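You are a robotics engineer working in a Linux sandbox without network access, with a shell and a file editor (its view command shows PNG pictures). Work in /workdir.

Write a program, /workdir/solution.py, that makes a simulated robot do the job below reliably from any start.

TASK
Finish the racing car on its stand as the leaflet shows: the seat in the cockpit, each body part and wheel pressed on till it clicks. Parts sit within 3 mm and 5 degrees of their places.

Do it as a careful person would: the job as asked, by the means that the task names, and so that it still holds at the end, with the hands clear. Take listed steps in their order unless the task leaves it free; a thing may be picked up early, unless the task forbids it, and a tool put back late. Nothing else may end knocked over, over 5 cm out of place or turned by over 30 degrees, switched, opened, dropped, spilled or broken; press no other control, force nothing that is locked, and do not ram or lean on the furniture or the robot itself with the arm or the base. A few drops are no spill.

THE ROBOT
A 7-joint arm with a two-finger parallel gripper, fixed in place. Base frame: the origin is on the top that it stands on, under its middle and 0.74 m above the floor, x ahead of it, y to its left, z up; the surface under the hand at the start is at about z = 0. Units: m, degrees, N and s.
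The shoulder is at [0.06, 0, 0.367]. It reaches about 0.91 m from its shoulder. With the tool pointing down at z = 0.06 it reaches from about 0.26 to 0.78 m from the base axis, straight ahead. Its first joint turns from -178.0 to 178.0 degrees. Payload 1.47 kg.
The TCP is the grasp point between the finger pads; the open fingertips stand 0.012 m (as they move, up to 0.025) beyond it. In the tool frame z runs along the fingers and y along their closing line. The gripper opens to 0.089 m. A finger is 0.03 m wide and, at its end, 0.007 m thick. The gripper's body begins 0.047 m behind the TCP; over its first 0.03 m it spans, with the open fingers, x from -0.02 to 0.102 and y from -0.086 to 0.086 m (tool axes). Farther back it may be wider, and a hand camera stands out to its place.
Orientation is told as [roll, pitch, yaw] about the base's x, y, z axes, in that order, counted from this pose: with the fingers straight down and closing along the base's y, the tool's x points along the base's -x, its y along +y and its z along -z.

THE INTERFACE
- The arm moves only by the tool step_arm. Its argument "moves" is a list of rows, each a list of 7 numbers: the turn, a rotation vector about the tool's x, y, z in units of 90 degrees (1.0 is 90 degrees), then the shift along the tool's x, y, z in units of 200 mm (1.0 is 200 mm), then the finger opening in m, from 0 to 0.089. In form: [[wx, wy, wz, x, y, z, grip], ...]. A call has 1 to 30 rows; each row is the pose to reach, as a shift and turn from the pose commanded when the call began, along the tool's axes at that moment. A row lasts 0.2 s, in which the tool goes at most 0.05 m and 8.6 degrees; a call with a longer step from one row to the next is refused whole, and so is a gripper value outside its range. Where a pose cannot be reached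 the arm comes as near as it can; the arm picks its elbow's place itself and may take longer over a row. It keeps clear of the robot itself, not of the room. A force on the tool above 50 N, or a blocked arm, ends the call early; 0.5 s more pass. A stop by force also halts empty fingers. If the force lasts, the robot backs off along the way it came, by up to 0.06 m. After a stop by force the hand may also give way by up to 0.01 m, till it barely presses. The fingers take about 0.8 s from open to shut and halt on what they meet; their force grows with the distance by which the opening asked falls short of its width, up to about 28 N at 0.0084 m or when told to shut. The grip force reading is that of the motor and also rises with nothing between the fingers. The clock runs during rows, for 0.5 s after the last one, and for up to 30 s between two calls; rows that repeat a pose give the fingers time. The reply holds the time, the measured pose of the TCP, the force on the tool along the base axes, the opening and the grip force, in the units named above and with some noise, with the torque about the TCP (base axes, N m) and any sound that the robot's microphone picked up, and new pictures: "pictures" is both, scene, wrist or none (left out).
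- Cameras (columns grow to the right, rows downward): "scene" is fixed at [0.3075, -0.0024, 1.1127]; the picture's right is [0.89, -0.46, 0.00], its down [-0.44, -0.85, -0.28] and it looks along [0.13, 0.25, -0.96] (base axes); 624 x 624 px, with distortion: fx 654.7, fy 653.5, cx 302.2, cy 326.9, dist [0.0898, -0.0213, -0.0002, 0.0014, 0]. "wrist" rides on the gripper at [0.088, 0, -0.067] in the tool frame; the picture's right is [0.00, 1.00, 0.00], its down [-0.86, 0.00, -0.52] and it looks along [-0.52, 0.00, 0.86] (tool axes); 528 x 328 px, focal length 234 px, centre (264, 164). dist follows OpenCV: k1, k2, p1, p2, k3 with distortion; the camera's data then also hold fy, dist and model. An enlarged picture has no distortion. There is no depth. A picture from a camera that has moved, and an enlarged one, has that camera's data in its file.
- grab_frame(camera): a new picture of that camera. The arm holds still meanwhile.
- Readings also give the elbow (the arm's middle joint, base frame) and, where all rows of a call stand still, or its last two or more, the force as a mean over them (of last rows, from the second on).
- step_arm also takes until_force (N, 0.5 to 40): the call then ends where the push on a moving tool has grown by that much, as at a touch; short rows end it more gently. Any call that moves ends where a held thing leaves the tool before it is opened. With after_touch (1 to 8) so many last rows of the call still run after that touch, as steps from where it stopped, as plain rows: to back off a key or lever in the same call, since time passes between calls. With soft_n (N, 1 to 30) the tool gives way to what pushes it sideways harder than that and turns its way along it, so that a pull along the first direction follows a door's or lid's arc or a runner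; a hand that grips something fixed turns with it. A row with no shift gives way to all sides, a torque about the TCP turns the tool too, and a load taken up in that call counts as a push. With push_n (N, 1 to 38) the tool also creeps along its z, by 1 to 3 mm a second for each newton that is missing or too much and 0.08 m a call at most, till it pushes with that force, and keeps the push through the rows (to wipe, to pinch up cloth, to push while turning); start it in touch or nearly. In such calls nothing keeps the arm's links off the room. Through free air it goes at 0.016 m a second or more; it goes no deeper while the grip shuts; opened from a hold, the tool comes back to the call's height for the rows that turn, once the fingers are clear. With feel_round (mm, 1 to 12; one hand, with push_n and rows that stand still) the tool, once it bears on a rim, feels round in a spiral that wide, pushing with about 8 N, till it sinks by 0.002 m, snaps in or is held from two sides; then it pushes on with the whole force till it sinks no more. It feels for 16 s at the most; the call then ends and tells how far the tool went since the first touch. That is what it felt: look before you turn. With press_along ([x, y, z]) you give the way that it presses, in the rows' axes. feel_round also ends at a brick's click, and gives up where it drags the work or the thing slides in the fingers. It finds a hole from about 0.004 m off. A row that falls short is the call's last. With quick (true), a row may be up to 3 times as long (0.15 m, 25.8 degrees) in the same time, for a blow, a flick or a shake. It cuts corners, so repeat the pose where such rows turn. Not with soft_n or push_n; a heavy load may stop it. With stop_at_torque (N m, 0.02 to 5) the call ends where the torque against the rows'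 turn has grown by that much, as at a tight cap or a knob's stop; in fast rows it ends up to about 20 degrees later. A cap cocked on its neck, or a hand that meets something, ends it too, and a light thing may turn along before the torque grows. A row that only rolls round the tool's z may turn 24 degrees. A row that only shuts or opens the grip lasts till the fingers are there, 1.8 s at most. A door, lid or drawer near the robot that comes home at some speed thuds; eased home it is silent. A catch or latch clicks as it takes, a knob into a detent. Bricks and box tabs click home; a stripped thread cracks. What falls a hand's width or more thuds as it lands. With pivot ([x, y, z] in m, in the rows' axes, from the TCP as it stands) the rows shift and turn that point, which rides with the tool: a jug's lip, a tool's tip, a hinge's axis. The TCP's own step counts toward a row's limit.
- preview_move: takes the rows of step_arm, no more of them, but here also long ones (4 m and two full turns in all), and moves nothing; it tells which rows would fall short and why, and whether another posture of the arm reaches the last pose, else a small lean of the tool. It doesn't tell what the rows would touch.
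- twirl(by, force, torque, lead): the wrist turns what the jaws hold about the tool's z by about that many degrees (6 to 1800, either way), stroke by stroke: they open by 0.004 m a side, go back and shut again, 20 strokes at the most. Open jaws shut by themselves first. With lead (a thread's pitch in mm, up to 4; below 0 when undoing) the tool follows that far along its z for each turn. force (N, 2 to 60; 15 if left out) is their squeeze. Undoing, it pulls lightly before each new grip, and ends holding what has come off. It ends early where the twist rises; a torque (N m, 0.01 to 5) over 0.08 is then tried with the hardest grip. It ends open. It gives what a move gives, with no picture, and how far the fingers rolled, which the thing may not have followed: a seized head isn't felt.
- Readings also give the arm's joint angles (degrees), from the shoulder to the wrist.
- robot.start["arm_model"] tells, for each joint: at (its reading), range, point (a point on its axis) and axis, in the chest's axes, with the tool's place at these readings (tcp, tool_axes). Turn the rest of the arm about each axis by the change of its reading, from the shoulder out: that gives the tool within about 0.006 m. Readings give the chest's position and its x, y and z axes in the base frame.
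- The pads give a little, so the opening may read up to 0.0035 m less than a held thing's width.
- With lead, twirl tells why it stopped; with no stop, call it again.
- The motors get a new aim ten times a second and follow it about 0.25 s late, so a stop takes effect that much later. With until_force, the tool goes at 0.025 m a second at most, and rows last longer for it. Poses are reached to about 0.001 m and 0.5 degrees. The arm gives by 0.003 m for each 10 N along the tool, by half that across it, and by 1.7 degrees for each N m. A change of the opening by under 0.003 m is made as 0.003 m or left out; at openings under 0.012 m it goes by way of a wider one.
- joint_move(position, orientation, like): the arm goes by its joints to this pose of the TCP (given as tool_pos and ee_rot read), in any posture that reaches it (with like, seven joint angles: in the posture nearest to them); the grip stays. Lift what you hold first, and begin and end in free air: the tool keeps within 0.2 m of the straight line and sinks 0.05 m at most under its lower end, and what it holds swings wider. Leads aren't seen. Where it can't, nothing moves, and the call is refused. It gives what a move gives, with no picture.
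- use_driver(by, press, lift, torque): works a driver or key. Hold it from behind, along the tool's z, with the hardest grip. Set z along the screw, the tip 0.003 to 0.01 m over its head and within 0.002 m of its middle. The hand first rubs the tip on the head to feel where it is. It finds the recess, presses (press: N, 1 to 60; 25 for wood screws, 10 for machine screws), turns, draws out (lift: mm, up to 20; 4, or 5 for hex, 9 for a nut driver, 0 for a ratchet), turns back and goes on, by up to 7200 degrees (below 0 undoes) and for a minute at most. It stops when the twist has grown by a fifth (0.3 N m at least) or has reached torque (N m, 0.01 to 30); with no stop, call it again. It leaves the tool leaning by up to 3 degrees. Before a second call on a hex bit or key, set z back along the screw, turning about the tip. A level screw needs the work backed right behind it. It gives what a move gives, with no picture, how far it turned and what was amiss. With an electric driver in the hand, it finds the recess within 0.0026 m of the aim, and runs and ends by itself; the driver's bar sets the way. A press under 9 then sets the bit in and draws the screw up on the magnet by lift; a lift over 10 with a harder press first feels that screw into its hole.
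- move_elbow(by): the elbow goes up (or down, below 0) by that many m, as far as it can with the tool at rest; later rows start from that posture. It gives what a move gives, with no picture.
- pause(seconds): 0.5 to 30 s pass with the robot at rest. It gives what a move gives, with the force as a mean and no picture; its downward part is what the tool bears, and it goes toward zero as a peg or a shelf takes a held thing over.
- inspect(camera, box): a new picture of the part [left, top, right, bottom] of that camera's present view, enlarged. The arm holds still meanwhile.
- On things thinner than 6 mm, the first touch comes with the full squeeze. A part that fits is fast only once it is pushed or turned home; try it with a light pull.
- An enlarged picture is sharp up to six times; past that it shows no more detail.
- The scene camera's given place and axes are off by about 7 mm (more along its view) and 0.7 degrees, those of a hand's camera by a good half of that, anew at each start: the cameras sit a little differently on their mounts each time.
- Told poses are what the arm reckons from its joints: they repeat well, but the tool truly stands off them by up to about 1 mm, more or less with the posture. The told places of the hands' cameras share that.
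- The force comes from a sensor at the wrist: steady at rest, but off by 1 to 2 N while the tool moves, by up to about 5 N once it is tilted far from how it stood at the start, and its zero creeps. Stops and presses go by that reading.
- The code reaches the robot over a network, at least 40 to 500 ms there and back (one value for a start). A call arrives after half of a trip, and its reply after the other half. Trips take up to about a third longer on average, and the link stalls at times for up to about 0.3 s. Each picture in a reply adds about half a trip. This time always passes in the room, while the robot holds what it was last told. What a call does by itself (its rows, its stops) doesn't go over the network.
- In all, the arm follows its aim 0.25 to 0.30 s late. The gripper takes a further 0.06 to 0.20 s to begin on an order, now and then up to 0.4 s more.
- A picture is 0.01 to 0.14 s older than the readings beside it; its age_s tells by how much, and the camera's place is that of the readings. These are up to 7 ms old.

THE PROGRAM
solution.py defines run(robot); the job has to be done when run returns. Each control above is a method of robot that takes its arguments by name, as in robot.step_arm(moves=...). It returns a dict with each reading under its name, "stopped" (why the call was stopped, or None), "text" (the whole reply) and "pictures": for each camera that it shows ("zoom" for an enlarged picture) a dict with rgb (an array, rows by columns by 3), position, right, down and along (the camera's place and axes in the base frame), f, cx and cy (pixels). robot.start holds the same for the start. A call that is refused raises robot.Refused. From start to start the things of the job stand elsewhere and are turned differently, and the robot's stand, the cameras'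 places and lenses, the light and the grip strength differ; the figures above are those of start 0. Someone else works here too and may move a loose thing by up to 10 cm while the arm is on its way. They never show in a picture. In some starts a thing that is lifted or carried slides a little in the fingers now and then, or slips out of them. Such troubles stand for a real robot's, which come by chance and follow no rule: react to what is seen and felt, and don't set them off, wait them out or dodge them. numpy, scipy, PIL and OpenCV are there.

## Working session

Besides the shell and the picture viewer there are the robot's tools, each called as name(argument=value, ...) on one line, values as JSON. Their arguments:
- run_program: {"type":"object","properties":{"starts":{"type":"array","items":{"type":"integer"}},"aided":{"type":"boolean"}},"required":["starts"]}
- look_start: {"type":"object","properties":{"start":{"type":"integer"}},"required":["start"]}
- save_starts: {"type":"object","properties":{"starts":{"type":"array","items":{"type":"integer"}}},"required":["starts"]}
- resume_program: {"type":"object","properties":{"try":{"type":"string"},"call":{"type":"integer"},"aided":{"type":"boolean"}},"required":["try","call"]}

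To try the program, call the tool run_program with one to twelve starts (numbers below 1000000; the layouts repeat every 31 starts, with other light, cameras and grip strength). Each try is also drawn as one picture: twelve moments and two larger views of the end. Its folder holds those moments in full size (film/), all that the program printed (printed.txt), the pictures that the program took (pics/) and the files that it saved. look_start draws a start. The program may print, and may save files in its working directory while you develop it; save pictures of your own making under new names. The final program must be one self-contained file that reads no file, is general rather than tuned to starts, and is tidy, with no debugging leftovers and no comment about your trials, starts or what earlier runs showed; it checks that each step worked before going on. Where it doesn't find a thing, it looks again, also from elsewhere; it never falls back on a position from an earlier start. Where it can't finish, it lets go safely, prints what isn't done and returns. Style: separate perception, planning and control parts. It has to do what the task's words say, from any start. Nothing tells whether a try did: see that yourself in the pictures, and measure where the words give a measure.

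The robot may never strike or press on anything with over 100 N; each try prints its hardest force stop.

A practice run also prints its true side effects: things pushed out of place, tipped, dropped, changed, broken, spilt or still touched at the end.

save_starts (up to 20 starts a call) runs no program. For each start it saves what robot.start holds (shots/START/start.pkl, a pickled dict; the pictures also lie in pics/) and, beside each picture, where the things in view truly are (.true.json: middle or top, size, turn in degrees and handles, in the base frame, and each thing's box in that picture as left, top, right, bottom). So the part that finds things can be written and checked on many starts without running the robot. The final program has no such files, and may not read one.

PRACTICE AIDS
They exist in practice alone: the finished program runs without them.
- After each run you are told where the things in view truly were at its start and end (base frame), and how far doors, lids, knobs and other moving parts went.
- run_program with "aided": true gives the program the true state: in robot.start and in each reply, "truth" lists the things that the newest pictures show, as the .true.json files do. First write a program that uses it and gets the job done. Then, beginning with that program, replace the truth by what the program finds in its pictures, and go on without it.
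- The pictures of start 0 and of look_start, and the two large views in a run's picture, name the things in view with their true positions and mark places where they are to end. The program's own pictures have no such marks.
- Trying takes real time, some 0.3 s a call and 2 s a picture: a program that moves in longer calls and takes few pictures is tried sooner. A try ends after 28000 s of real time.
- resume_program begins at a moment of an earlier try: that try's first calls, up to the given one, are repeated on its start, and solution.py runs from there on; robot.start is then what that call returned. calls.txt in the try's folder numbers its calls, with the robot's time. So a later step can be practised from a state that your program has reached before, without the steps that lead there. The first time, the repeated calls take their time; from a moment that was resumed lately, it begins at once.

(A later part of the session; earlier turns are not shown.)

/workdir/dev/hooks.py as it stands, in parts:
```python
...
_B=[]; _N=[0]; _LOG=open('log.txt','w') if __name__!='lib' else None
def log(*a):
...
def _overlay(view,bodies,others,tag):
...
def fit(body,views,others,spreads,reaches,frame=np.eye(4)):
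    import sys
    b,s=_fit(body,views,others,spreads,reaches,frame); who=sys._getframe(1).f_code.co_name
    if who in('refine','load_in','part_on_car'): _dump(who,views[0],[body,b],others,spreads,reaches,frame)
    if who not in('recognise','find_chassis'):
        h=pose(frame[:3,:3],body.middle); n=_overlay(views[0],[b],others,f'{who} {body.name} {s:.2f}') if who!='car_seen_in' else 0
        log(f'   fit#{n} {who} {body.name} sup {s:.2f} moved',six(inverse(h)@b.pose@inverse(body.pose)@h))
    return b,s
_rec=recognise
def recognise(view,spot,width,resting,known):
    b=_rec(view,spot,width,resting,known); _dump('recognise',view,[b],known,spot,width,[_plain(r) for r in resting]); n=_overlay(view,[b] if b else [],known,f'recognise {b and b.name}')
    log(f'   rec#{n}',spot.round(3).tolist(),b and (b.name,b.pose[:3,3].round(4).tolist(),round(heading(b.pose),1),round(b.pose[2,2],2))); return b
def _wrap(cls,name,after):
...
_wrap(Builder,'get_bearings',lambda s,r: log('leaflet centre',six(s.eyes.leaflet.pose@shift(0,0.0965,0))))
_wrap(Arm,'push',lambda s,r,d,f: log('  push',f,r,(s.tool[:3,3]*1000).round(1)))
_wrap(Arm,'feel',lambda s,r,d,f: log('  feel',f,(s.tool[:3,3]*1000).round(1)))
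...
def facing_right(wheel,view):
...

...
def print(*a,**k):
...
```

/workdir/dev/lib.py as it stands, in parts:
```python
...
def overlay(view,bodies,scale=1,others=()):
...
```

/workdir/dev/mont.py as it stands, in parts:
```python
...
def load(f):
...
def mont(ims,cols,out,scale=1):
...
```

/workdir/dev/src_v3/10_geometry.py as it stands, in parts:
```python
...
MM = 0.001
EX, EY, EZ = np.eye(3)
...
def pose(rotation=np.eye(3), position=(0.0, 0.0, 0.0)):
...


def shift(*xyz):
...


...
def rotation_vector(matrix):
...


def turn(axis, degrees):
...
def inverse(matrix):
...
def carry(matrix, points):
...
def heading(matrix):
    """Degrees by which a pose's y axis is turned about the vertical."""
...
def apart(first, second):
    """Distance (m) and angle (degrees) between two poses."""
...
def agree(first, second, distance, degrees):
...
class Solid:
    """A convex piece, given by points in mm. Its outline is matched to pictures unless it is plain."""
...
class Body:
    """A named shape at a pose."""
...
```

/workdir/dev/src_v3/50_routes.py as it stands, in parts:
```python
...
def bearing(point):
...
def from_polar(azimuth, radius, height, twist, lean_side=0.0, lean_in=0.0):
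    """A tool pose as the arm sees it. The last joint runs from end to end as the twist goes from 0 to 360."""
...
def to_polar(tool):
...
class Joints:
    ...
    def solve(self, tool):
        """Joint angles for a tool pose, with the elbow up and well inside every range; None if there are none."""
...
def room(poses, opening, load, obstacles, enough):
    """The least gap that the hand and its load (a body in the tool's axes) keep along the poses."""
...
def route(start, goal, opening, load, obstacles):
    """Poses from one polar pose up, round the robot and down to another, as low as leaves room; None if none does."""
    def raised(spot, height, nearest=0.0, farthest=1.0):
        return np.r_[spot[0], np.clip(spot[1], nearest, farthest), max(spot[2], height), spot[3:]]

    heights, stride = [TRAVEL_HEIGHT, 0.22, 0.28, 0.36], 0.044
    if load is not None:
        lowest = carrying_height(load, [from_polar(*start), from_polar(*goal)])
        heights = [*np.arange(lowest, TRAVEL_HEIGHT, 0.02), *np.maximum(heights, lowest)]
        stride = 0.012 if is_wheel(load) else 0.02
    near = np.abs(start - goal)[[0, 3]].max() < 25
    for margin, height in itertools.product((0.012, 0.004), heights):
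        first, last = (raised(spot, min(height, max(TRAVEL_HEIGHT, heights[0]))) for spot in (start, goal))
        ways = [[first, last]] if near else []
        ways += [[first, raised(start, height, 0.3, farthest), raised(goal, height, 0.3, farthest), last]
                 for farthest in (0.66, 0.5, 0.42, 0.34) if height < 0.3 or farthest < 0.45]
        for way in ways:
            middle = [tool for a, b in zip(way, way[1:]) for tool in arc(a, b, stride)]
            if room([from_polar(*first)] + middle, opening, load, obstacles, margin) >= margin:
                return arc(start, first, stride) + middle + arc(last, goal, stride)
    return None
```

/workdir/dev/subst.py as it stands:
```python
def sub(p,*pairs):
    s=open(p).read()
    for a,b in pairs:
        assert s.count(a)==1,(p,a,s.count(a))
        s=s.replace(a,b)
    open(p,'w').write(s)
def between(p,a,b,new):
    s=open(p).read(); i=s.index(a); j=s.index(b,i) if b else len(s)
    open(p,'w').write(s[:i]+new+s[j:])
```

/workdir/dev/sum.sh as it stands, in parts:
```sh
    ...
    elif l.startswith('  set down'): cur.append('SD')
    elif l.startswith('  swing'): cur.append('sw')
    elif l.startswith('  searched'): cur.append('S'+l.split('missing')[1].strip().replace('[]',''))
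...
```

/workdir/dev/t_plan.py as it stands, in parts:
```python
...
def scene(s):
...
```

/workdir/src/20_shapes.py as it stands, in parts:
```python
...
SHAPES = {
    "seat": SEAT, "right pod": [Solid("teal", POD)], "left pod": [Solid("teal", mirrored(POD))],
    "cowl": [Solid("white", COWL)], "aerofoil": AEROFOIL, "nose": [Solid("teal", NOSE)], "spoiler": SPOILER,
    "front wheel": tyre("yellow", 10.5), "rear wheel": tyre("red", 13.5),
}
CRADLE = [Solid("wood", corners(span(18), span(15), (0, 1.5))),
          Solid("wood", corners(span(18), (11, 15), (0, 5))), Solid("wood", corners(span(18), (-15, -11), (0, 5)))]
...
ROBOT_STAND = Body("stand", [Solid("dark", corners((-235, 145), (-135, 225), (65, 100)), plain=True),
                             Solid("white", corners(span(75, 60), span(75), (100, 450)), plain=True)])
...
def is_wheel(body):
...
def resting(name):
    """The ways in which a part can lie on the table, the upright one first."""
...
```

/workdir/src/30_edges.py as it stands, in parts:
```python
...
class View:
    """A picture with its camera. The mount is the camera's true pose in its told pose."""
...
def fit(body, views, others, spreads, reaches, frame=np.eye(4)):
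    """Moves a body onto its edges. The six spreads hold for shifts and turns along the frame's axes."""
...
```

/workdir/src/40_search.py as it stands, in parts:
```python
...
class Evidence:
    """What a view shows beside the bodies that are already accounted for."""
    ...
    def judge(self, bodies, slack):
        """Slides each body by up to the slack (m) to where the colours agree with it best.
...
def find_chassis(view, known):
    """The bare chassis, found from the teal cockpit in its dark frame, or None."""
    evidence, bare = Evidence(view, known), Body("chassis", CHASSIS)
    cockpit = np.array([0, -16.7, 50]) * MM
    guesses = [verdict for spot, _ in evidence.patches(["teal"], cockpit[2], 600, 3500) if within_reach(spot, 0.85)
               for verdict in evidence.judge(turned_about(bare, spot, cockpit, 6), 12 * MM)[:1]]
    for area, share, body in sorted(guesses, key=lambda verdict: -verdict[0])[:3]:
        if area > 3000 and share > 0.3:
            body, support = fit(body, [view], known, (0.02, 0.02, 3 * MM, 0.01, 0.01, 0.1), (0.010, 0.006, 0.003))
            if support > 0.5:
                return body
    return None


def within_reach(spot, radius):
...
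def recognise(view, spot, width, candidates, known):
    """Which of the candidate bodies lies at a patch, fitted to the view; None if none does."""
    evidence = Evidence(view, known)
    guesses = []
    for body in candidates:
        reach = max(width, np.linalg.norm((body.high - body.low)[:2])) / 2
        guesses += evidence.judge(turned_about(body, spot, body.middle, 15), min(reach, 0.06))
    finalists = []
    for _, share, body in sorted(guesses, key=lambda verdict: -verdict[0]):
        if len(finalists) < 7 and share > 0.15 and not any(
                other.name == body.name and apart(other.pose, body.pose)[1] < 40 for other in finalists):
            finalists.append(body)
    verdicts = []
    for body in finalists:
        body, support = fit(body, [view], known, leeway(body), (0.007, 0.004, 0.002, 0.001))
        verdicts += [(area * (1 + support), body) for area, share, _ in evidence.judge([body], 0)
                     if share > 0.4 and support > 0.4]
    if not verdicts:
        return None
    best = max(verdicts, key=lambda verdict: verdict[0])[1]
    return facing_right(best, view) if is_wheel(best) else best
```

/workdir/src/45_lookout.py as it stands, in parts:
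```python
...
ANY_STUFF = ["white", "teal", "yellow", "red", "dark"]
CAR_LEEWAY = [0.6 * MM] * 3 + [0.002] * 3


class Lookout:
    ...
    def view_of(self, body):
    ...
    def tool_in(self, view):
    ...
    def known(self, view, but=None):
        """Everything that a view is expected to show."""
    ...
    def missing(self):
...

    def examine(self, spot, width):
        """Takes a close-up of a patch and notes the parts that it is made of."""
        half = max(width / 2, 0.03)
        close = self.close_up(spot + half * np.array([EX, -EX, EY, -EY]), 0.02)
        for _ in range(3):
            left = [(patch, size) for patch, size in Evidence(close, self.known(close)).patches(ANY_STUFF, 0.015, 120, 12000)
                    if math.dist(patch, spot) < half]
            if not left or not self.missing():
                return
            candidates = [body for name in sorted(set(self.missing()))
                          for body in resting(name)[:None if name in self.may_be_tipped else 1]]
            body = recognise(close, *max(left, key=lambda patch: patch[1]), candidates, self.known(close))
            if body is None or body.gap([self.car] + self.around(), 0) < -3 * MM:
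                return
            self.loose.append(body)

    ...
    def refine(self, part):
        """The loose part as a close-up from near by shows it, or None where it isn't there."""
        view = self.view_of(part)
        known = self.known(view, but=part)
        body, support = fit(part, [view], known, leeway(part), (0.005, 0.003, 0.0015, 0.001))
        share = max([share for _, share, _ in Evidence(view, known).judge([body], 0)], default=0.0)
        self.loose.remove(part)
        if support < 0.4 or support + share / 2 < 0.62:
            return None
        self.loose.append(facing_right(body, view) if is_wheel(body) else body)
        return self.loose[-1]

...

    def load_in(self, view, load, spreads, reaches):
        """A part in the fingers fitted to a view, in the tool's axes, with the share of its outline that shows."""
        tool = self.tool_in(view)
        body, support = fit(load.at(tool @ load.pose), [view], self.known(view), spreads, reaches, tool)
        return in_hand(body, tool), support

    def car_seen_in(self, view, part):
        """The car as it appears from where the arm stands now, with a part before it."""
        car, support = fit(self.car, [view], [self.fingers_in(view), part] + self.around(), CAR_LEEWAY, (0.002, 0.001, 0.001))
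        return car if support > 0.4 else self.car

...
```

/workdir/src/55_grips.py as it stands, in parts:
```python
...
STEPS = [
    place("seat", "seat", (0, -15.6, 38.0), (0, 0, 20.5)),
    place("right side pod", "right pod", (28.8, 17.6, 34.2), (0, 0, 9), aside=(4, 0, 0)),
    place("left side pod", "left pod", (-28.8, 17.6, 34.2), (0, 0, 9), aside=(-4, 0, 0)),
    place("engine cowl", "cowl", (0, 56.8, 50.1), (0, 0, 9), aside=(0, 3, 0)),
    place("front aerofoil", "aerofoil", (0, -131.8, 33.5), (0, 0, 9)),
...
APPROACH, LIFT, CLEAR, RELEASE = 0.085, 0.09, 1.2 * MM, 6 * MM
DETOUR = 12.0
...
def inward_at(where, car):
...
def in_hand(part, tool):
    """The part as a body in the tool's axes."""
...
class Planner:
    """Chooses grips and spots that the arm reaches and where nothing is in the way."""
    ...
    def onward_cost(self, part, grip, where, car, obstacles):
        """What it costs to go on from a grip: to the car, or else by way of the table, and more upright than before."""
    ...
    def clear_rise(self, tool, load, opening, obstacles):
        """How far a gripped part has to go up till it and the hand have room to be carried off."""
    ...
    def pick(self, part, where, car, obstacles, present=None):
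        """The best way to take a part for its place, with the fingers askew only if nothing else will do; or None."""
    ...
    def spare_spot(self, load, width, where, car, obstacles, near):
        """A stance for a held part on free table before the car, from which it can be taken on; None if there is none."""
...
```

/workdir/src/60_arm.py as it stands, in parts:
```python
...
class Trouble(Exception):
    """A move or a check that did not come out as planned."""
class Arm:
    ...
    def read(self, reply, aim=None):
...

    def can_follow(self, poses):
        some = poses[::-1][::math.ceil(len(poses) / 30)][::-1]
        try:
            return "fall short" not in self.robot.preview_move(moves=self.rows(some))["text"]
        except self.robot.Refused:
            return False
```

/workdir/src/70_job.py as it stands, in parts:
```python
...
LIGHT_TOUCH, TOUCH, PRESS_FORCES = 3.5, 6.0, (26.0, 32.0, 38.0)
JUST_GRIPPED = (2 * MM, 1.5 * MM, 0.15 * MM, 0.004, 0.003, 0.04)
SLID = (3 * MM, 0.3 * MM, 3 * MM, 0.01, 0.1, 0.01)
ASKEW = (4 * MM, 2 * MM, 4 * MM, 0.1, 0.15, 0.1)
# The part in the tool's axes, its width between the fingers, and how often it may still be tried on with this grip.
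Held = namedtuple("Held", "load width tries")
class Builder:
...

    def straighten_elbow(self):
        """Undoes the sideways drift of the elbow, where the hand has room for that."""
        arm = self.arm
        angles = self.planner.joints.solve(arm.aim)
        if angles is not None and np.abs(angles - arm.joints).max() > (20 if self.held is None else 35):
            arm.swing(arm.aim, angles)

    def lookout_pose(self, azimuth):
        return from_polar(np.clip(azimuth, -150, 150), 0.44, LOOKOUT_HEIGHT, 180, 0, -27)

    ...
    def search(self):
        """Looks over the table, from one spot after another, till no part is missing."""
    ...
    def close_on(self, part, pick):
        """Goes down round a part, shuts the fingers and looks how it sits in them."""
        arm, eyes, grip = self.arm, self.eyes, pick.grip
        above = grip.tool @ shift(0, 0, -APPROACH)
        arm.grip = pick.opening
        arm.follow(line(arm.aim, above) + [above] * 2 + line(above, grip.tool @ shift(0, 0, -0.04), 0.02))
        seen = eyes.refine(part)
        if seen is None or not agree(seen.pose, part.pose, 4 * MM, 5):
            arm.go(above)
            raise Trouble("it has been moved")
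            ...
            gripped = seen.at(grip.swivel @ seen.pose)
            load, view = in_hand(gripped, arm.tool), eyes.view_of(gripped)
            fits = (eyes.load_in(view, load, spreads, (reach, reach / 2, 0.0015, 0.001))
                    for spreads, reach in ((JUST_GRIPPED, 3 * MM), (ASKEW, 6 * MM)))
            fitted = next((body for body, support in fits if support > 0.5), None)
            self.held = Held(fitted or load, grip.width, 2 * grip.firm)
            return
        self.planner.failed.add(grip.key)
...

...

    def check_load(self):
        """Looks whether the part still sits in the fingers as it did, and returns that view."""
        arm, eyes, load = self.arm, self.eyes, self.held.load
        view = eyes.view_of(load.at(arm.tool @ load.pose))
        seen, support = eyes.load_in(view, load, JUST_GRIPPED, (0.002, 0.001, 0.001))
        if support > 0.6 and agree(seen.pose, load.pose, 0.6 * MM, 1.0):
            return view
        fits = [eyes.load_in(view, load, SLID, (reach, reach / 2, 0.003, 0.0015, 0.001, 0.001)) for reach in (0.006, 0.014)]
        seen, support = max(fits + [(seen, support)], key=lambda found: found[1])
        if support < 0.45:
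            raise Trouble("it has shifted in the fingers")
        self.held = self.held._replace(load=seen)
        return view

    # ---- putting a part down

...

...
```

run_program(starts=[13,16,19,11,12])

```text
start 13: the program ran to its end; ended at 409 s after 263 calls; force stops 0; side effects: none; picture: runs/025_start13/film.png
truly, at the start (base frame, m): racing seat middle [0.454, -0.112, 0.018], turned -121.0 degrees; front aerofoil middle [0.251, -0.033, 0.008], turned -99.0 degrees; nose cone middle [0.832, -0.057, 0.009], turned 99.0 degrees; left side pod middle [0.45, 0.105, 0.012], turned -114.0 degrees; right side pod middle [0.428, -0.198, 0.012], turned 117.0 degrees; engine cowl middle [0.351, 0.048, 0.018], turned 97.0 degrees; tail spoiler middle [0.59, -0.326, 0.021], turned -142.0 degrees; yellow-ringed slick tyre middle [0.375, 0.155, 0.024], turned -45.0 degrees; red-ringed slick tyre middle [0.322, 0.208, 0.024], turned -45.0 degrees; yellow-ringed slick tyre middle [0.607, -0.077, 0.024], turned -45.0 degrees; red-ringed slick tyre middle [0.661, -0.131, 0.024], turned -45.0 degrees; car leaflet middle [0.642, 0.139, 0.133], turned -47.0 degrees
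truly, at the end (base frame, m): racing seat middle [0.439, -0.014, 0.056], turned -45.0 degrees; front aerofoil middle [0.356, -0.097, 0.041], turned -45.0 degrees; nose cone middle [0.832, -0.06, 0.009], turned 104.0 degrees; left side pod middle [0.442, 0.03, 0.046], turned -45.0 degrees; right side pod middle [0.482, -0.011, 0.046], turned -45.0 degrees; engine cowl middle [0.49, 0.037, 0.068], turned -45.0 degrees; tail spoiler middle [0.59, -0.326, 0.021], turned -142.0 degrees; yellow-ringed slick tyre middle [0.375, 0.155, 0.024], turned -45.0 degrees; red-ringed slick tyre middle [0.322, 0.208, 0.024], turned -45.0 degrees; yellow-ringed slick tyre middle [0.607, -0.077, 0.024], turned -45.0 degrees; red-ringed slick tyre middle [0.661, -0.131, 0.024], turned -45.0 degrees; car leaflet middle [0.642, 0.139, 0.133], turned -47.0 degrees
nose cone: there is no way there
nose cone: there is no way there
nose cone: there is no way there
nose cone: there is no way there
nose cone: there is no way there
nose cone: there is no way there
nose cone: there is no way there
nose cone: there is no way there
nose cone: there is no way there
nose cone: there is no way there
nose cone: there is no way there
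nose cone: there is no way there
Not done: nose cone, tail spoiler, right front wheel, left front wheel, right rear wheel, left rear wheel

start 16: the program ran to its end; ended at 635 s after 389 calls; force stops 0; side effects: none; picture: runs/025_start16/film.png
truly, at the start (base frame, m): racing seat middle [0.675, 0.24, 0.018], turned 26.0 degrees; front aerofoil middle [0.071, 0.395, 0.008], turned -126.0 degrees; nose cone middle [0.258, 0.089, 0.009], turned 130.0 degrees; left side pod middle [0.387, 0.15, 0.012], turned -119.0 degrees; right side pod middle [0.695, 0.063, 0.012], turned -167.0 degrees; engine cowl middle [0.498, 0.02, 0.018], turned 75.0 degrees; tail spoiler middle [0.572, 0.205, 0.021], turned 116.0 degrees; yellow-ringed slick tyre middle [0.256, 0.325, 0.024], turned 0.0 degrees; red-ringed slick tyre middle [0.18, 0.325, 0.024], turned 0.0 degrees; yellow-ringed slick tyre middle [0.584, 0.325, 0.024], turned 0.0 degrees; red-ringed slick tyre middle [0.66, 0.325, 0.024], turned 0.0 degrees
truly, at the end (base frame, m): racing seat middle [0.42, 0.25, 0.056], turned 0.0 degrees; front aerofoil middle [0.42, 0.133, 0.041], turned 0.0 degrees; nose cone middle [0.42, 0.175, 0.059], turned 0.0 degrees; left side pod middle [0.392, 0.283, 0.046], turned 0.0 degrees; right side pod middle [0.449, 0.283, 0.046], turned 0.0 degrees; engine cowl middle [0.42, 0.322, 0.068], turned 0.0 degrees; tail spoiler middle [0.42, 0.392, 0.071], turned 0.0 degrees; yellow-ringed slick tyre middle [0.37, 0.183, 0.05], turned 90.0 degrees; red-ringed slick tyre middle [0.371, 0.359, 0.05], turned -91.0 degrees; yellow-ringed slick tyre middle [0.471, 0.183, 0.05], turned -90.0 degrees; red-ringed slick tyre middle [0.47, 0.359, 0.05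], turned 90.0 degrees; car leaflet middle [0.486, 0.523, 0.133], turned 4.0 degrees; gear spacer middle [-0.002, 0.235, 0.004], turned 0.0 degrees
engine cowl: it has been moved
Done: the car is finished

start 19: the program ran to its end; ended at 642 s after 397 calls; force stops 0; side effects: none; picture: runs/025_start19/film.png
truly, at the start (base frame, m): racing seat middle [0.286, 0.249, 0.018], turned -131.0 degrees; front aerofoil middle [0.392, 0.145, 0.008], turned -105.0 degrees; nose cone middle [0.771, 0.225, 0.009], turned -14.0 degrees; right side pod middle [0.466, 0.418, 0.012], turned 2.0 degrees; engine cowl middle [0.583, 0.251, 0.018], turned -150.0 degrees; tail spoiler middle [0.525, 0.405, 0.021], turned -139.0 degrees; yellow-ringed slick tyre middle [0.256, 0.375, 0.024], turned 0.0 degrees; red-ringed slick tyre middle [0.18, 0.375, 0.024], turned 0.0 degrees; yellow-ringed slick tyre middle [0.584, 0.375, 0.024], turned 0.0 degrees; red-ringed slick tyre middle [0.66, 0.375, 0.024], turned 0.0 degrees
truly, at the end (base frame, m): racing seat middle [0.42, 0.3, 0.056], turned 1.0 degrees; front aerofoil middle [0.42, 0.183, 0.041], turned 0.0 degrees; nose cone middle [0.42, 0.225, 0.059], turned 0.0 degrees; left side pod middle [0.392, 0.333, 0.046], turned 0.0 degrees; right side pod middle [0.449, 0.333, 0.046], turned 0.0 degrees; engine cowl middle [0.42, 0.372, 0.068], turned 0.0 degrees; tail spoiler middle [0.42, 0.442, 0.071], turned 0.0 degrees; yellow-ringed slick tyre middle [0.37, 0.233, 0.05], turned 90.0 degrees; red-ringed slick tyre middle [0.371, 0.409, 0.05], turned 92.0 degrees; yellow-ringed slick tyre middle [0.471, 0.233, 0.05], turned 90.0 degrees; red-ringed slick tyre middle [0.47, 0.409, 0.05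], turned 90.0 degrees; car leaflet middle [0.401, 0.576, 0.133], turned 2.0 degrees; gear spacer middle [-0.002, 0.285, 0.004], turned 0.0 degrees
right side pod: it slipped out of the fingers
Done: the car is finished

start 11: the program ran to its end; ended at 797 s after 507 calls; force stops 0; side effects: none; picture: runs/025_start11/film.png
truly, at the start (base frame, m): racing seat middle [0.722, 0.39, 0.018], turned -114.0 degrees; front aerofoil middle [0.085, 0.273, 0.008], turned -77.0 degrees; nose cone middle [0.722, 0.273, 0.009], turned 173.0 degrees; left side pod middle [0.38, 0.124, 0.012], turned 107.0 degrees; right side pod middle [0.561, 0.122, 0.012], turned 100.0 degrees; engine cowl middle [0.203, 0.194, 0.018], turned -99.0 degrees; tail spoiler middle [0.641, 0.047, 0.021], turned 165.0 degrees; yellow-ringed slick tyre middle [0.256, 0.375, 0.024], turned 0.0 degrees; red-ringed slick tyre middle [0.18, 0.375, 0.024], turned 0.0 degrees; yellow-ringed slick tyre middle [0.584, 0.375, 0.024], turned 0.0 degrees; red-ringed slick tyre middle [0.66, 0.375, 0.024], turned 0.0 degrees
truly, at the end (base frame, m): racing seat middle [0.42, 0.3, 0.056], turned 0.0 degrees; front aerofoil middle [0.42, 0.183, 0.041], turned 0.0 degrees; nose cone middle [0.42, 0.225, 0.059], turned 0.0 degrees; left side pod middle [0.392, 0.333, 0.046], turned -1.0 degrees; right side pod middle [0.449, 0.333, 0.046], turned -1.0 degrees; engine cowl middle [0.42, 0.372, 0.068], turned 0.0 degrees; tail spoiler middle [0.42, 0.442, 0.071], turned 0.0 degrees; yellow-ringed slick tyre middle [0.37, 0.233, 0.05], turned 90.0 degrees; red-ringed slick tyre middle [0.371, 0.409, 0.05], turned 90.0 degrees; yellow-ringed slick tyre middle [0.471, 0.233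, 0.05], turned -90.0 degrees; red-ringed slick tyre middle [0.47, 0.409, 0.05], turned 90.0 degrees; car leaflet middle [0.478, 0.573, 0.133], turned 1.0 degrees; gear spacer middle [-0.002, 0.285, 0.004], turned 0.0 degrees
seat: it has shifted in the fingers
seat: it has shifted in the fingers
seat: it has been moved
seat: it has been moved
seat: it has been moved
seat: it has been moved
seat: it has been moved
seat: it has been moved
seat: it has been moved
left side pod: it has been moved
Done: the car is finished

start 12: the program ran to its end; ended at 656 s after 391 calls; force stops 0; side effects: none; picture: runs/025_start12/film.png
truly, at the start (base frame, m): racing seat middle [0.48, 0.365, 0.018], turned 126.0 degrees; front aerofoil middle [0.289, 0.343, 0.008], turned -134.0 degrees; nose cone middle [0.643, 0.431, 0.009], turned -170.0 degrees; left side pod middle [0.237, 0.208, 0.012], turned 12.0 degrees; right side pod middle [0.496, 0.179, 0.012], turned -133.0 degrees; engine cowl middle [0.381, 0.091, 0.018], turned -122.0 degrees; tail spoiler middle [0.544, 0.061, 0.021], turned -21.0 degrees; yellow-ringed slick tyre middle [0.206, 0.325, 0.024], turned 0.0 degrees; red-ringed slick tyre middle [0.13, 0.325, 0.024], turned 0.0 degrees; yellow-ringed slick tyre middle [0.534, 0.325, 0.024], turned 0.0 degrees; red-ringed slick tyre middle [0.61, 0.325, 0.024], turned 0.0 degrees
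truly, at the end (base frame, m): racing seat middle [0.37, 0.25, 0.056], turned 1.0 degrees; front aerofoil middle [0.37, 0.133, 0.041], turned 0.0 degrees; nose cone middle [0.37, 0.175, 0.059], turned 0.0 degrees; left side pod middle [0.342, 0.283, 0.046], turned 0.0 degrees; right side pod middle [0.399, 0.283, 0.046], turned 0.0 degrees; engine cowl middle [0.37, 0.322, 0.068], turned 0.0 degrees; tail spoiler middle [0.37, 0.392, 0.071], turned 0.0 degrees; yellow-ringed slick tyre middle [0.32, 0.183, 0.05], turned 90.0 degrees; red-ringed slick tyre middle [0.321, 0.359, 0.05], turned 90.0 degrees; yellow-ringed slick tyre middle [0.421, 0.183, 0.05], turned -90.0 degrees; red-ringed slick tyre middle [0.42, 0.359, 0.05], turned -91.0 degrees; car leaflet middle [0.305, 0.513, 0.133], turned -2.0 degrees
Done: the car is finished
```

```bash
cd /workdir; dev/sum.sh runs/025_* | sed 's/hsnap@26/h/g'; awk '/== front aerofoil/,/== nose/' runs/025_start13/log.txt | cut -c1-200 | head -22; awk '/searched/,/== seat/' runs/025_start11/log.txt | cut -c1-160 | head -70
```

```text
#### runs/025_start11
s[sw sw S sw ! it has shifted in the fingers ! it has shifted in the fingers sw SD sw S ! it has been moved S ! it has been moved S ! it has been moved S ! it has been moved S ! it has been moved S ! it has been moved S ! it has been moved S f2 ok1.2/1.5] rsp[h ok1.8/1.3] lsp[! it has been moved S h ok0.5/0.8] ec[h ok1.1/0.5] fa[sw h ok0.5/0.8] nc[sw sw h ok1.9/2.5] ts[sw sw h ok1.1/0.2] rfw[h ok0.5/0.0] lfw[f2 h ok0.9/0.1] rrw[h ok0.6/0.1] lrw[h ok1.0/0.1] ! the car is finished
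#### runs/025_start12
s[sw S sw ok0.4/0.5] rsp[f2 h ok0.5/0.5] lsp[sw h ok0.5/0.7] ec[SD h ok0.6/0.3] fa[h ok0.5/0.7] nc[f2 h ok1.1/1.5] ts[f2 h ok0.8/0.3] rfw[sw FLIP sw h ok0.4/0.1] lfw[sw f2 h ok0.3/0.2] rrw[h ok0.5/0.1] lrw[sw FLIP h ok0.8/0.0] sw ! the car is finished
#### runs/025_start13
s[sw S sw f2 ok0.8/0.3] rsp[sw f2 h ok0.7/0.5] lsp[SD f2 h ok1.0/0.8] ec[h ok1.1/0.3] fa[SD sw h ok1.4/0.7] nc FAILED[! there is no way there ! there is no way there ! there is no way there ! there is no way there ! there is no way there ! there is no way there ! there is no way there ! there is no way there ! there is no way there ! there is no way there ! there is no way there ! there is no way there] ! nose cone, tail spoiler, right front wheel, left front wheel, right rear wheel, left rear wheel
#### runs/025_start16
s[sw sw S f2 ok0.5/0.8] rsp[h ok0.6/0.4] lsp[sw SD sw h ok0.3/0.6] ec[! it has been moved S h ok0.5/0.2] fa[sw sw h ok0.7/1.1] nc[f2 h ok2.0/0.8] ts[h ok1.1/0.8] rfw[h ok0.4/0.0] lfw[h ok0.4/0.1] rrw[h ok0.5/0.1] lrw[sw f2 h ok0.3/0.1] ! the car is finished
#### runs/025_start19
s[sw sw S f2 ok0.8/0.5] rsp[! it slipped out of the fingers S SD f2 h ok1.2/1.0] lsp[sw h ok1.6/1.1] ec[h ok0.6/0.7] fa[h ok0.8/0.9] nc[h ok1.9/1.1] ts[sw h ok0.4/0.1] rfw[h ok0.8/0.1] lfw[f2 h ok0.1/0.2] rrw[f2 h ok0.8/0.1] lrw[h ok1.0/0.2] ! the car is finished
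== front aerofoil True call 215 t 318.1
  pick nose ((3, 1, -36, -9, -14, 20), np.float64(0.0451), [0.0, 0.0, 0.0], False)
  travel -> [ -7.14   0.75   0.1  326.92  27.51 -24.67] j [-19.0, 63.0, 10.0, 67.0, 40.0, 36.0, 108.0] call 219
   fit#48 refine nose sup 1.00 moved [ 0.13 -1.1   0.24  0.01  0.14  0.16]
  refine nose [831.68 -58.76   0.19   0.11   0.14  99.02]
  pick nose ((3, 1, -36, -9, -14, 20), np.float64(0.0451), [0.0, 0.0, 0.0], False)
   fit#49 refine nose sup 1.00 moved [ 0.05 -0.01 -0.12 -0.    0.06 -0.02]
  refine nose [831.72 -58.77   0.07   0.16   0.18  99.  ]
   fit#50 load_in nose sup 0.17 moved [ 0.67 -0.04 -0.01 -0.   -0.03  0.41]
   fit#51 load_in nose sup 0.48 moved [ 3.48  1.38 -3.5   4.14 -0.44 11.21]
  ! travel there is no way there
  ! set_down there is no way there
>> nose cone: there is no way there
  ! travel there is no way there
  ! set_down there is no way there
>> nose cone: there is no way there
  ! travel there is no way there
  ! set_down there is no way there
>> nose cone: there is no way there
  ! travel there is no way there
  ! set_down there is no way there
>> nose cone: there is no way there
  searched; missing []
  pick seat ((0, 1, 36, 0, 6, 0), np.float64(0.0338), [0.0, 0.0, 0.0], True)
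  pick seat ((0, 1, 36, 0, 6, 0), np.float64(0.0338), [0.0, 0.0, 0.0], True)
  travel -> [ 33.75   0.74   0.12 238.01 -30.52 -19.09] j [41.0, 62.0, -0.0, 64.0, -46.0, 48.0, 95.0] call 39
   fit#12 refine seat sup 1.00 moved [ 1.01 -1.91 -0.12 -0.03 -0.06  0.58]
  refine seat [ 721.13  389.16   -0.16    0.06   -0.04 -113.68]
  pick seat ((0, 1, 36, 0, 6, 0), np.float64(0.0338), [0.0, 0.0, 0.0], True)
   fit#13 refine seat sup 1.00 moved [-0.45  0.08 -0.12 -0.03 -0.04 -0.17]
  refine seat [ 720.7   389.23   -0.29    0.08   -0.1  -113.85]
   fit#14 load_in seat sup 0.94 moved [ 0.54 -0.22  0.02 -0.01  0.01 -0.35]
  swing True [22.0, 18.0, 11.0, 136.0, 78.0, 27.0, -130.0]
  travel -> [ 39.84   0.47   0.13 129.93  27.7  -22.64] j [22.0, 18.0, 11.0, 136.0, 78.0, 27.0, -130.0] call 53
   fit#15 load_in seat sup 0.11 moved [ 0.31  0.47  0.   -0.   -0.   -0.07]
   fit#16 load_in seat sup 0.11 moved [ 0.61  0.05 -0.2  -0.03 -1.55 -0.04]
   fit#17 load_in seat sup 0.06 moved [ 0.76  0.04  0.07 -0.03 -2.05 -0.06]
>> seat: it has shifted in the fingers
  travel -> [ 39.84   0.47   0.13 129.93  27.7  -22.64] j [22.0, 18.0, 11.0, 136.0, 78.0, 27.0, -130.0] call 58
   fit#18 load_in seat sup 0.11 moved [ 0.33  0.49  0.   -0.   -0.   -0.07]
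   fit#19 load_in seat sup 0.06 moved [ 0.81  0.04  0.12 -0.04 -2.1  -0.07]
   fit#20 load_in seat sup 0.06 moved [ 0.74  0.04  0.03 -0.04 -1.91 -0.06]
>> seat: it has shifted in the fingers
   refused joint_move it found no way there; nothing moved
  swing False [79.0, 48.0, -42.0, 122.0, 155.0, 5.0, -100.0]
  travel -> [ 23.41   0.49   0.07 203.49 -13.91 -32.97] j [79.0, 48.0, -42.0, 122.0, 155.0, 5.0, -100.0] call 64
   call 65 step_arm {'until_force': 3.5} stopped in row 29: FORCE | force: [-0.6, 0.1, 0.3] / gripper_width: 0.0205
  push 3.5 True [509.5 194.4  39.7]
  set down
  swing True [23.0, -27.0, 1.0, 138.0, 1.0, 42.0, -1.0]
  travel -> [ 23.38   0.44   0.42 180.    -0.   -27.  ] j [23.0, -27.0, 1.0, 138.0, 1.0, 42.0, -1.0] call 70
   rec#21 [0.521, 0.194, 0.015] ('seat', [0.521, 0.1938, -0.0], 90.7, np.float64(1.0))
   facing eye -0.43 gold 0.00 flipped False
   rec#22 [0.248, 0.378, 0.015] ('front wheel', [0.2518, 0.3741, 0.0206], -179.4, np.float64(1.0))
  searched; missing []
  pick seat ((0, -1, 0, 0, 0, 0), np.float64(0.0338), [0.0, 0.0, 0.0], True)
  travel -> [ 23.23   0.49   0.13 202.55   0.03  -0.01] j [20.0, 22.0, 3.0, 124.0, -2.0, 34.0, 24.0] call 77
   fit#23 refine seat sup 0.42 moved [-0.43 -0.39 -0.02  0.   -0.   -0.73]
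  refine seat [520.62 193.44  -0.03   0.06   0.01  89.96]
  pick seat ((0, -1, 0, 0, 0, 0), np.float64(0.0338), [0.0, 0.0, 0.0], True)
   fit#24 refine seat sup 0.31 moved [-0.1   0.84  0.03  0.   -0.   -2.28]
  refine seat None
>> seat: it has been moved
  travel -> [ 22.8    0.44   0.42 180.    -0.   -27.  ] j [22.0, -27.0, 0.0, 138.0, 1.0, 43.0, -1.0] call 85
   rec#25 [0.521, 0.194, 0.015] ('seat', [0.521, 0.1938, -0.0], 90.5, np.float64(1.0))
   facing eye -0.43 gold 0.00 flipped False
   rec#26 [0.248, 0.378, 0.015] ('front wheel', [0.2518, 0.3741, 0.0206], -179.4, np.float64(1.0))
  searched; missing []
  pick seat ((0, -1, 0, 0, 0, 0), np.float64(0.0338), [0.0, 0.0, 0.0], True)
  travel -> [ 23.24   0.49   0.13 202.7    0.    -0.  ] j [20.0, 22.0, 3.0, 124.0, -2.0, 34.0, 24.0] call 92
   fit#27 refine seat sup 0.43 moved [-0.45 -0.17 -0.01  0.   -0.   -0.6 ]
  refine seat [520.55 193.6   -0.04   0.07   0.06  89.94]
  pick seat ((0, -1, 0, 0, 0, 0), np.float64(0.0338), [0.0, 0.0, 0.0], True)
   fit#28 refine seat sup 0.32 moved [-0.17  0.69  0.03 -0.   -0.   -2.15]
  refine seat None
>> seat: it has been moved
  travel -> [ 22.8    0.44   0.42 180.     0.   -27.  ] j [20.0, -27.0, 2.0, 138.0, 2.0, 43.0, -1.0] call 100
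   rec#29 [0.521, 0.194, 0.015] ('seat', [0.5214, 0.1936, -0.0], 90.6, np.float64(1.0))
   facing eye -0.43 gold 0.00 flipped False
   rec#30 [0.248, 0.378, 0.015] ('front wheel', [0.2521, 0.3739, 0.0206], -179.2, np.float64(1.0))
  searched; missing []
  pick seat ((0, -1, 0, 0, 0, 0), np.float64(0.0338), [0.0, 0.0, 0.0], True)
  travel -> [ 23.2    0.49   0.13 202.64  -0.     0.  ] j [21.0, 22.0, 2.0, 124.0, -2.0, 34.0, 24.0] call 107
   fit#31 refine seat sup 0.42 moved [-0.81 -0.05 -0.01  0.   -0.   -0.58]
  refine seat [520.58 193.56  -0.04   0.06   0.06  89.98]
  pick seat ((0, -1, 0, 0, 0, 0), np.float64(0.0338), [0.0, 0.0, 0.0], True)
   fit#32 refine seat sup 0.31 moved [-0.26  0.61  0.02  0.   -0.   -2.28]
  refine seat None
>> seat: it has been moved
  travel -> [ 22.76   0.44   0.42 180.    -0.   -27.  ] j [21.0, -27.0, 2.0, 138.0, 1.0, 42.0, -1.0] call 115
   rec#33 [0.521, 0.194, 0.015] ('seat', [0.5212, 0.194, -0.0], 90.6, np.float64(1.0))
   facing eye -0.43 gold 0.00 flipped False
```

```bash
cd /workdir/dev; python3 mont.py ../v/a.png 3 0.8 ../runs/025_start11/o014.jpg ../runs/025_start11/o015.jpg ../runs/025_start11/o023.jpg ../runs/025_start11/o024.jpg ../runs/025_start13/o049.jpg ../runs/025_start13/o051.jpg
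```

```text
(no output)
```

View /workdir/v/a.png

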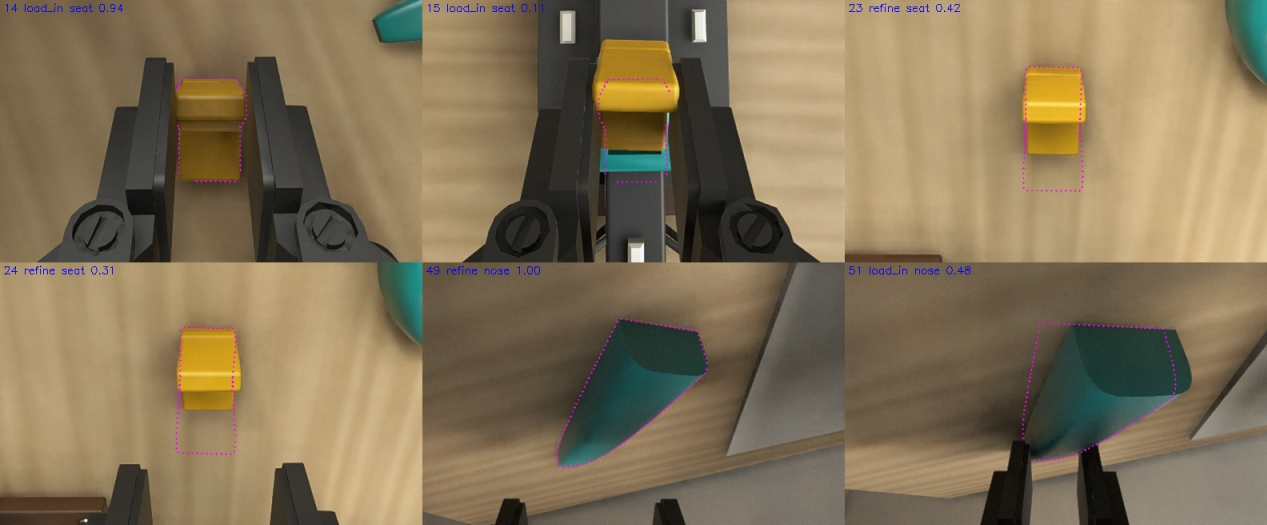

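```bash
cd /workdir/dev; cat > t_route.py <<'E'
from t_plan import *
def chk(P,a,b,op,load,things):
    r=route(to_polar(a),to_polar(b),op,load,things)
    if r is None: return 'NOROUTE'
    bad=[t for t in r[::3] if P.joints.solve(t) is None]
    return f'unreach{len(bad)}' if bad else ''
for s in map(int,sys.argv[1:]) if len(sys.argv)>1 else range(31):
    st=pickle.load(open(f'../shots/{s}/start.pkl','rb')); P=Planner(st); car,leaf,loose=scene(s); out=[]; cradles=[Body('cradle',CRADLE,shift(*b.middle[:2],0)@turn(EZ,heading(b.pose))) for b in loose if is_wheel(b)]; t0=time.time()
    at=from_polar(bearing(car.middle),0.44,0.42,180,0,-27)
    for w in STEPS:
        c=[b for b in loose if b.name==w.part and (not is_wheel(b) or ((inverse(car.pose)@b.pose)[0,3]>0)==(w.pose[0,3]>0))]
        if c:
            b=c[0]; loose.remove(b); obs=loose+[leaf,ROBOT_STAND]+cradles; k=P.pick(b,w,car,obs)
            if k:
                g=k.grip; n1=chk(P,at,g.tool@shift(0,0,-APPROACH),k.opening,None,obs+[car,b]); b=b.at(g.swivel@b.pose); load=in_hand(b,g.tool)
                up=shift(k.draw)@g.tool; up=shift(0,0,P.clear_rise(up,load,g.width,obs+[car]))@up
                if P.onward_cost(b,g,w,car,obs)>=DETOUR: goal=shift(0,0,0.015)@P.spare_spot(load,g.width,w,car,obs,b.middle).tool
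                else: goal=shift(-0.015*inward_at(w,car.pose))@car.pose@shift(w.hover)@w.pose@inverse(load.pose)
                n2=chk(P,up,goal,g.width,load,obs+[car]); at=shift(0,0,0.07)@goal
                if n1 or n2: out.append(f'{w.title}: to {n1} from {n2} gap {room([up],g.width,load,obs+[car],0.02):.4f}')
        car=Body('chassis',car.solids+[Solid(x.stuff,carry(w.pose,x.points)/MM,x.plain) for x in SHAPES[w.part]],car.pose)
    if out: print(s,'; '.join(out),f'[{time.time()-t0:.1f}s]',flush=True)
E
python3 t_route.py
```

```text
13 nose cone: to  from NOROUTE gap 0.0084 [8.8s]
23 left front wheel: to  from unreach3 gap 0.0200; right rear wheel: to unreach1 from  gap 0.0200 [2.6s]
```

```bash
cd /workdir/dev; cat > fits.py <<'E'
from lib import *
def six(T): return np.r_[T[:3,3]*1000,np.degrees(rotation_vector(T))].round(1)
def unplain(p):
    name,solids,T=p
    return Body(name,SHAPES[name] if solids is None else [Solid(s,q/MM,pl) for s,q,pl in solids],T)
def load_fits(run,want=lambda who,n,name:True):
    f=open(f'../runs/{run}/fits.pkl','rb')
    while True:
        try: who,n,jpg,fo,c,told,cam,bodies,others,rest=pickle.load(f)
        except EOFError: return
        if not want(who,n,bodies[0][0] if bodies else None): continue
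        v=View(dict(rgb=cv2.imdecode(np.frombuffer(jpg,np.uint8),1),f=fo,cx=c[0],cy=c[1],right=told[:3,0],down=told[:3,1],along=told[:3,2],position=told[:3,3]),inverse(told)@cam)
        yield who,n,v,[unplain(b) for b in bodies],[unplain(b) for b in others],rest
def save(ims,cols=3,scale=0.8):
    fs=[]
    for i,im in enumerate(ims): cv2.imwrite(f'/tmp/im{i}.png',im[...,::-1]); fs.append(f'/tmp/im{i}.png')
    os.system(f'python3 mont.py ../v/a.png {cols} {scale} '+' '.join(fs))
E
cat > t1.py <<'E'
from fits import *
(who,n,v,(b,_),others,(sp,re,tool)),=load_fits('025_start11',lambda w,n,name:n==15)
t0=time.time(); res=[]; ev=Evidence(v,others)
for dx,dz,a in itertools.product((-12,-6,0,6,12),(0,7),(-24,-12,0,12,24)):
    g=b.at(tool@shift(dx*MM,0,dz*MM)@turn(EY,a)@inverse(tool)@b.pose)
    f,s=fit(g,[v],others,SLID,(0.004,0.002,0.001),tool); j=ev.judge([f],0)[0]
    res.append((round(s,2),round(j[0]),round(j[1],2),dx,dz,a,six(inverse(tool)@f.pose@inverse(b.pose)@tool),f))
print(time.time()-t0); res.sort(key=lambda r:-r[0])
for r in res[:10]: print(*r[:-1])
save([overlay(v,[r[-1]],1,others) for r in res[:3]])
E
python3 t1.py
```

```text
0.7504050731658936
0.71 0 0.0 12 0 0 [14.9  0.  -5.1 -0.1  5.2  0.2]
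0.7 0 0.0 6 0 12 [11.5 -0.  -7.1 -0.1  9.8  0.1]
0.43 0 0.0 12 7 0 [12.6  0.   6.5 -0.1 -0.4  0.1]
0.33 0 0.0 0 0 12 [ 6.   0.2 -0.7 -0.1  7.8  0. ]
0.3 0 0.0 0 0 24 [ 0.7 -0.1 -3.7 -0.2 23.9 -0.1]
0.28 0 0.0 6 7 0 [ 9.6  0.2  6.9 -0.1 -2.2  0.1]
0.28 0 0.0 12 0 12 [ 8.2  0.1 -1.8 -0.  13.1 -0. ]
0.24 0 0.0 -6 0 24 [-2.8  0.1 -0.8  0.  20.1  0. ]
0.23 0 0.0 -6 0 12 [-3.5  0.1  2.  -0.1 12.7 -0. ]
0.22 0 0.0 0 7 12 [ 3.4  0.   6.9 -0.   7.8  0. ]
```

View /workdir/v/a.png

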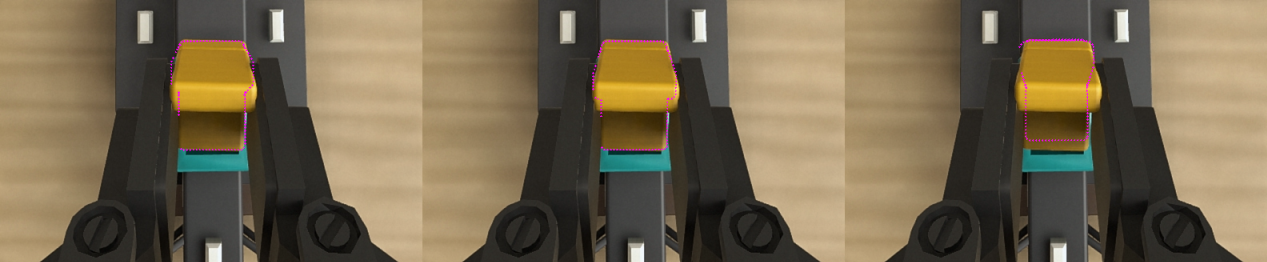

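```bash
cd /workdir; python3 - <<'E'
exec(open('dev/subst.py').read())
sub('src/60_arm.py',('''    def can_follow(self''','''    def raise_elbow(self):
        with contextlib.suppress(self.robot.Refused):
            self.read(self.robot.move_elbow(by=0.3), self.aim)

    def can_follow(self'''))
between('src/70_job.py','    def straighten_elbow','    def lookout_pose','''    def straighten_elbow(self):
        """Undoes the sideways drift of the elbow."""
        arm = self.arm
        angles = self.planner.joints.solve(arm.aim)
        if angles is not None and np.abs(angles - arm.joints).max() > 20:
            arm.raise_elbow()

''')
between('src/70_job.py','    def check_load','    # ---- putting a part down','''    def check_load(self):
        """Looks how the part sits in the fingers now, and returns that view."""
        arm, eyes, load = self.arm, self.eyes, self.held.load
        view = eyes.view_of(load.at(arm.tool @ load.pose))
        seen = eyes.load_in(view, load)
        self.held = self.held._replace(load=seen or load)
        if seen is None or not agree(seen.pose, load.pose, 5 * MM, 4):
            self.held = self.held._replace(tries=0)
            raise Trouble("it has shifted in the fingers")
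        return view

''')
sub('src/70_job.py',
('''            load, view = in_hand(gripped, arm.tool), eyes.view_of(gripped)
            fits = (eyes.load_in(view, load, spreads, (reach, reach / 2, 0.0015, 0.001))
                    for spreads, reach in ((JUST_GRIPPED, 3 * MM), (ASKEW, 6 * MM)))
            fitted = next((body for body, support in fits if support > 0.5), None)
            self.held = Held(fitted or load, grip.width, 2 * grip.firm)
''','''            load = in_hand(gripped, arm.tool)
            self.held = Held(eyes.load_taken(load) or load, grip.width, 2 * grip.firm)
'''),
('''JUST_GRIPPED = (2 * MM, 1.5 * MM, 0.15 * MM, 0.004, 0.003, 0.04)
SLID = (3 * MM, 0.3 * MM, 3 * MM, 0.01, 0.1, 0.01)
ASKEW = (4 * MM, 2 * MM, 4 * MM, 0.1, 0.15, 0.1)
''',''))
sub('src/45_lookout.py',
("CAR_LEEWAY = [0.6 * MM] * 3 + [0.002] * 3\n","""# How far things may be from where they are thought to be: three shifts (m) and three turns (rad).
CAR_LEEWAY = [0.6 * MM] * 3 + [0.002] * 3
JUST_GRIPPED = (2 * MM, 1.5 * MM, 0.15 * MM, 0.004, 0.003, 0.04)
ASKEW = (4 * MM, 2 * MM, 4 * MM, 0.1, 0.15, 0.1)
SLID = (3 * MM, 0.3 * MM, 3 * MM, 0.01, 0.1, 0.01)
"""),
('''            candidates = [body for name in sorted(set(self.missing()))
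                          for body in resting(name)[:None if name in self.may_be_tipped else 1]]
            body = recognise(close, *max(left, key=lambda patch: patch[1]), candidates, self.known(close))
''','''            body, _ = recognise(close, *max(left, key=lambda patch: patch[1]), self.lying(self.missing()), self.known(close))
'''),
('''    def examine(self''','''    def lying(self, names):
        """The ways in which these parts may be lying."""
        return [body for name in sorted(set(names)) for body in resting(name)[:None if name in self.may_be_tipped else 1]]

    def examine(self'''),
('''        share = max([share for _, share, _ in Evidence''','''        if support < 0.65:
            other, its_support = recognise(view, part.middle, 0.0, self.lying([part.name]), known)
            body, support = (other, its_support) if its_support > support + 0.1 else (body, support)
        share = max([share for _, share, _ in Evidence'''))
between('src/45_lookout.py','    def load_in','    def car_seen_in','''    def fit_load(self, view, load, spreads, reach):
        """A part in the fingers fitted to a view, in the tool's axes, with the share of its outline that shows."""
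        tool = self.tool_in(view)
        body, support = fit(load.at(tool @ load.pose), [view], self.known(view), spreads,
                            (reach, reach / 2, 0.0015, 0.001), tool)
        return in_hand(body, tool), support

    def load_taken(self, load):
        """A part as it has settled between the fingers that just shut on it; None if that doesn't show."""
        view = self.view_of(load.at(self.arm.tool @ load.pose))
        fits = (self.fit_load(view, load, *leave) for leave in ((JUST_GRIPPED, 3 * MM), (ASKEW, 6 * MM)))
        return next((body for body, support in fits if support > 0.5), None)

    def load_in(self, view, load):
        """A carried part as a view shows it, whether it has slid in the fingers or not; None if it doesn't show."""
        seen, support = self.fit_load(view, load, JUST_GRIPPED, 2 * MM)
        if support > 0.6 and agree(seen.pose, load.pose, 0.6 * MM, 1.0):
            return load
        slides = itertools.product(np.arange(-12, 13, 6) * MM, (-6 * MM, 0, 6 * MM), range(-24, 25, 12))
        guesses = [load.at(shift(x, 0, z) @ turn(EY, angle) @ load.pose) for x, z, angle in slides]
        fits = [(seen, support)] + [self.fit_load(view, guess, SLID, 4 * MM) for guess in guesses]
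        seen, support = max(fits, key=lambda found: found[1] - np.dot(apart(found[0].pose, load.pose), (8, 0.008)))
        return seen if support > 0.45 else None

''')
sub('src/40_search.py',
('fitted to the view; None if none does."""','fitted to the view, and its outline\'s support; None if none does."""'),
("verdicts += [(area * (1 + support), body) for","verdicts += [(area * (1 + support), body, support) for"),
('''        return None
    best = max(verdicts, key=lambda verdict: verdict[0])[1]
    return facing_right(best, view) if is_wheel(best) else best''','''        return None, 0.0
    _, best, support = max(verdicts, key=lambda verdict: verdict[0])
    return facing_right(best, view) if is_wheel(best) else best, support'''))
sub('src/50_routes.py',
('''    def raised(spot, height, nearest=0.0, farthest=1.0):
        return np.r_[spot[0], np''','''    def raised(spot, height, nearest=0.0, farthest=1.0, aside=0):
        return np.r_[spot[0] + aside, np'''),
("for margin, height in itertools.product((0.012, 0.004), heights):","for margin, aside, height in itertools.product((0.012, 0.004), (0, -12, 12), heights):"),
("[[first, raised(start, height, 0.3, farthest), raised(goal, height, 0.3, farthest), last]","[[first, *(raised(spot, height, 0.3, farthest, aside) for spot in (start, goal)), last]"))
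sub('dev/hooks.py',("    b=_rec(view,spot,width,resting,known);","    b,sp=_rec(view,spot,width,resting,known);"),("round(b.pose[2,2],2))); return b","round(float(b.pose[2,2]),2),round(float(sp),2))); return b,sp"),
("    if who in('refine','load_in','part_on_car')","    if who=='fit_load':\n        who='load_in'\n        if spreads is SLID: return b,s\n    if who in('refine','load_in','part_on_car')"),
("_wrap(Arm,'push'","_wrap(Lookout,'load_in',lambda s,r,v,l: r is l or log('  slid',r and six(r.pose@inverse(l.pose)),r and _overlay(v,[r.at(s.tool_in(v)@r.pose)],s.known(v),'slid')))\n_wrap(Arm,'raise_elbow',lambda s,r: log('  elbow',s.joints.round().tolist(),six(inverse(s.aim)@s.tool),_B[0].txt.split('\\n')[0][:100]))\n_wrap(Arm,'push'"))
sub('dev/sum.sh',("    elif l.startswith('  swing'): cur.append('sw')","    elif l.startswith('  slid'): cur.append('slid')"),("cur.append('h'+l.split('heard:')[1].split('/')[0].strip()[:12]+'@'+(re.search(r\"until_force': ([\\d]+)\",l) or [0,'-'])[1])","cur.append(('h'+l.split('heard:')[1].split('/')[0].strip()[:12]+'@'+(re.search(r\"until_force': ([\\d]+)\",l) or [0,'-'])[1]).replace('snap@26',''))"))
E
cd dev; python3 t_route.py 13; cat > t2.py <<'E'
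from fits import *
for who,n,v,(b,f),others,rest in load_fits('025_start11',lambda w,n,name:n in(23,24)):
    o,s=recognise(v,b.middle,0.0,resting('seat'),others); print(n,s,six(o.pose),six(f.pose))
E
python3 t2.py; cd ..; dev/build.sh dev/hooks.py
```

```text
23 1.0 [520.7 193.4  -0.2   0.    0.  -90.2] [520.6 193.4  -0.    0.1   0.   90. ]
24 1.0 [520.5 193.7  -0.2  -0.    0.  -90.1] [520.5 194.3  -0.    0.1   0.   87.7]
```

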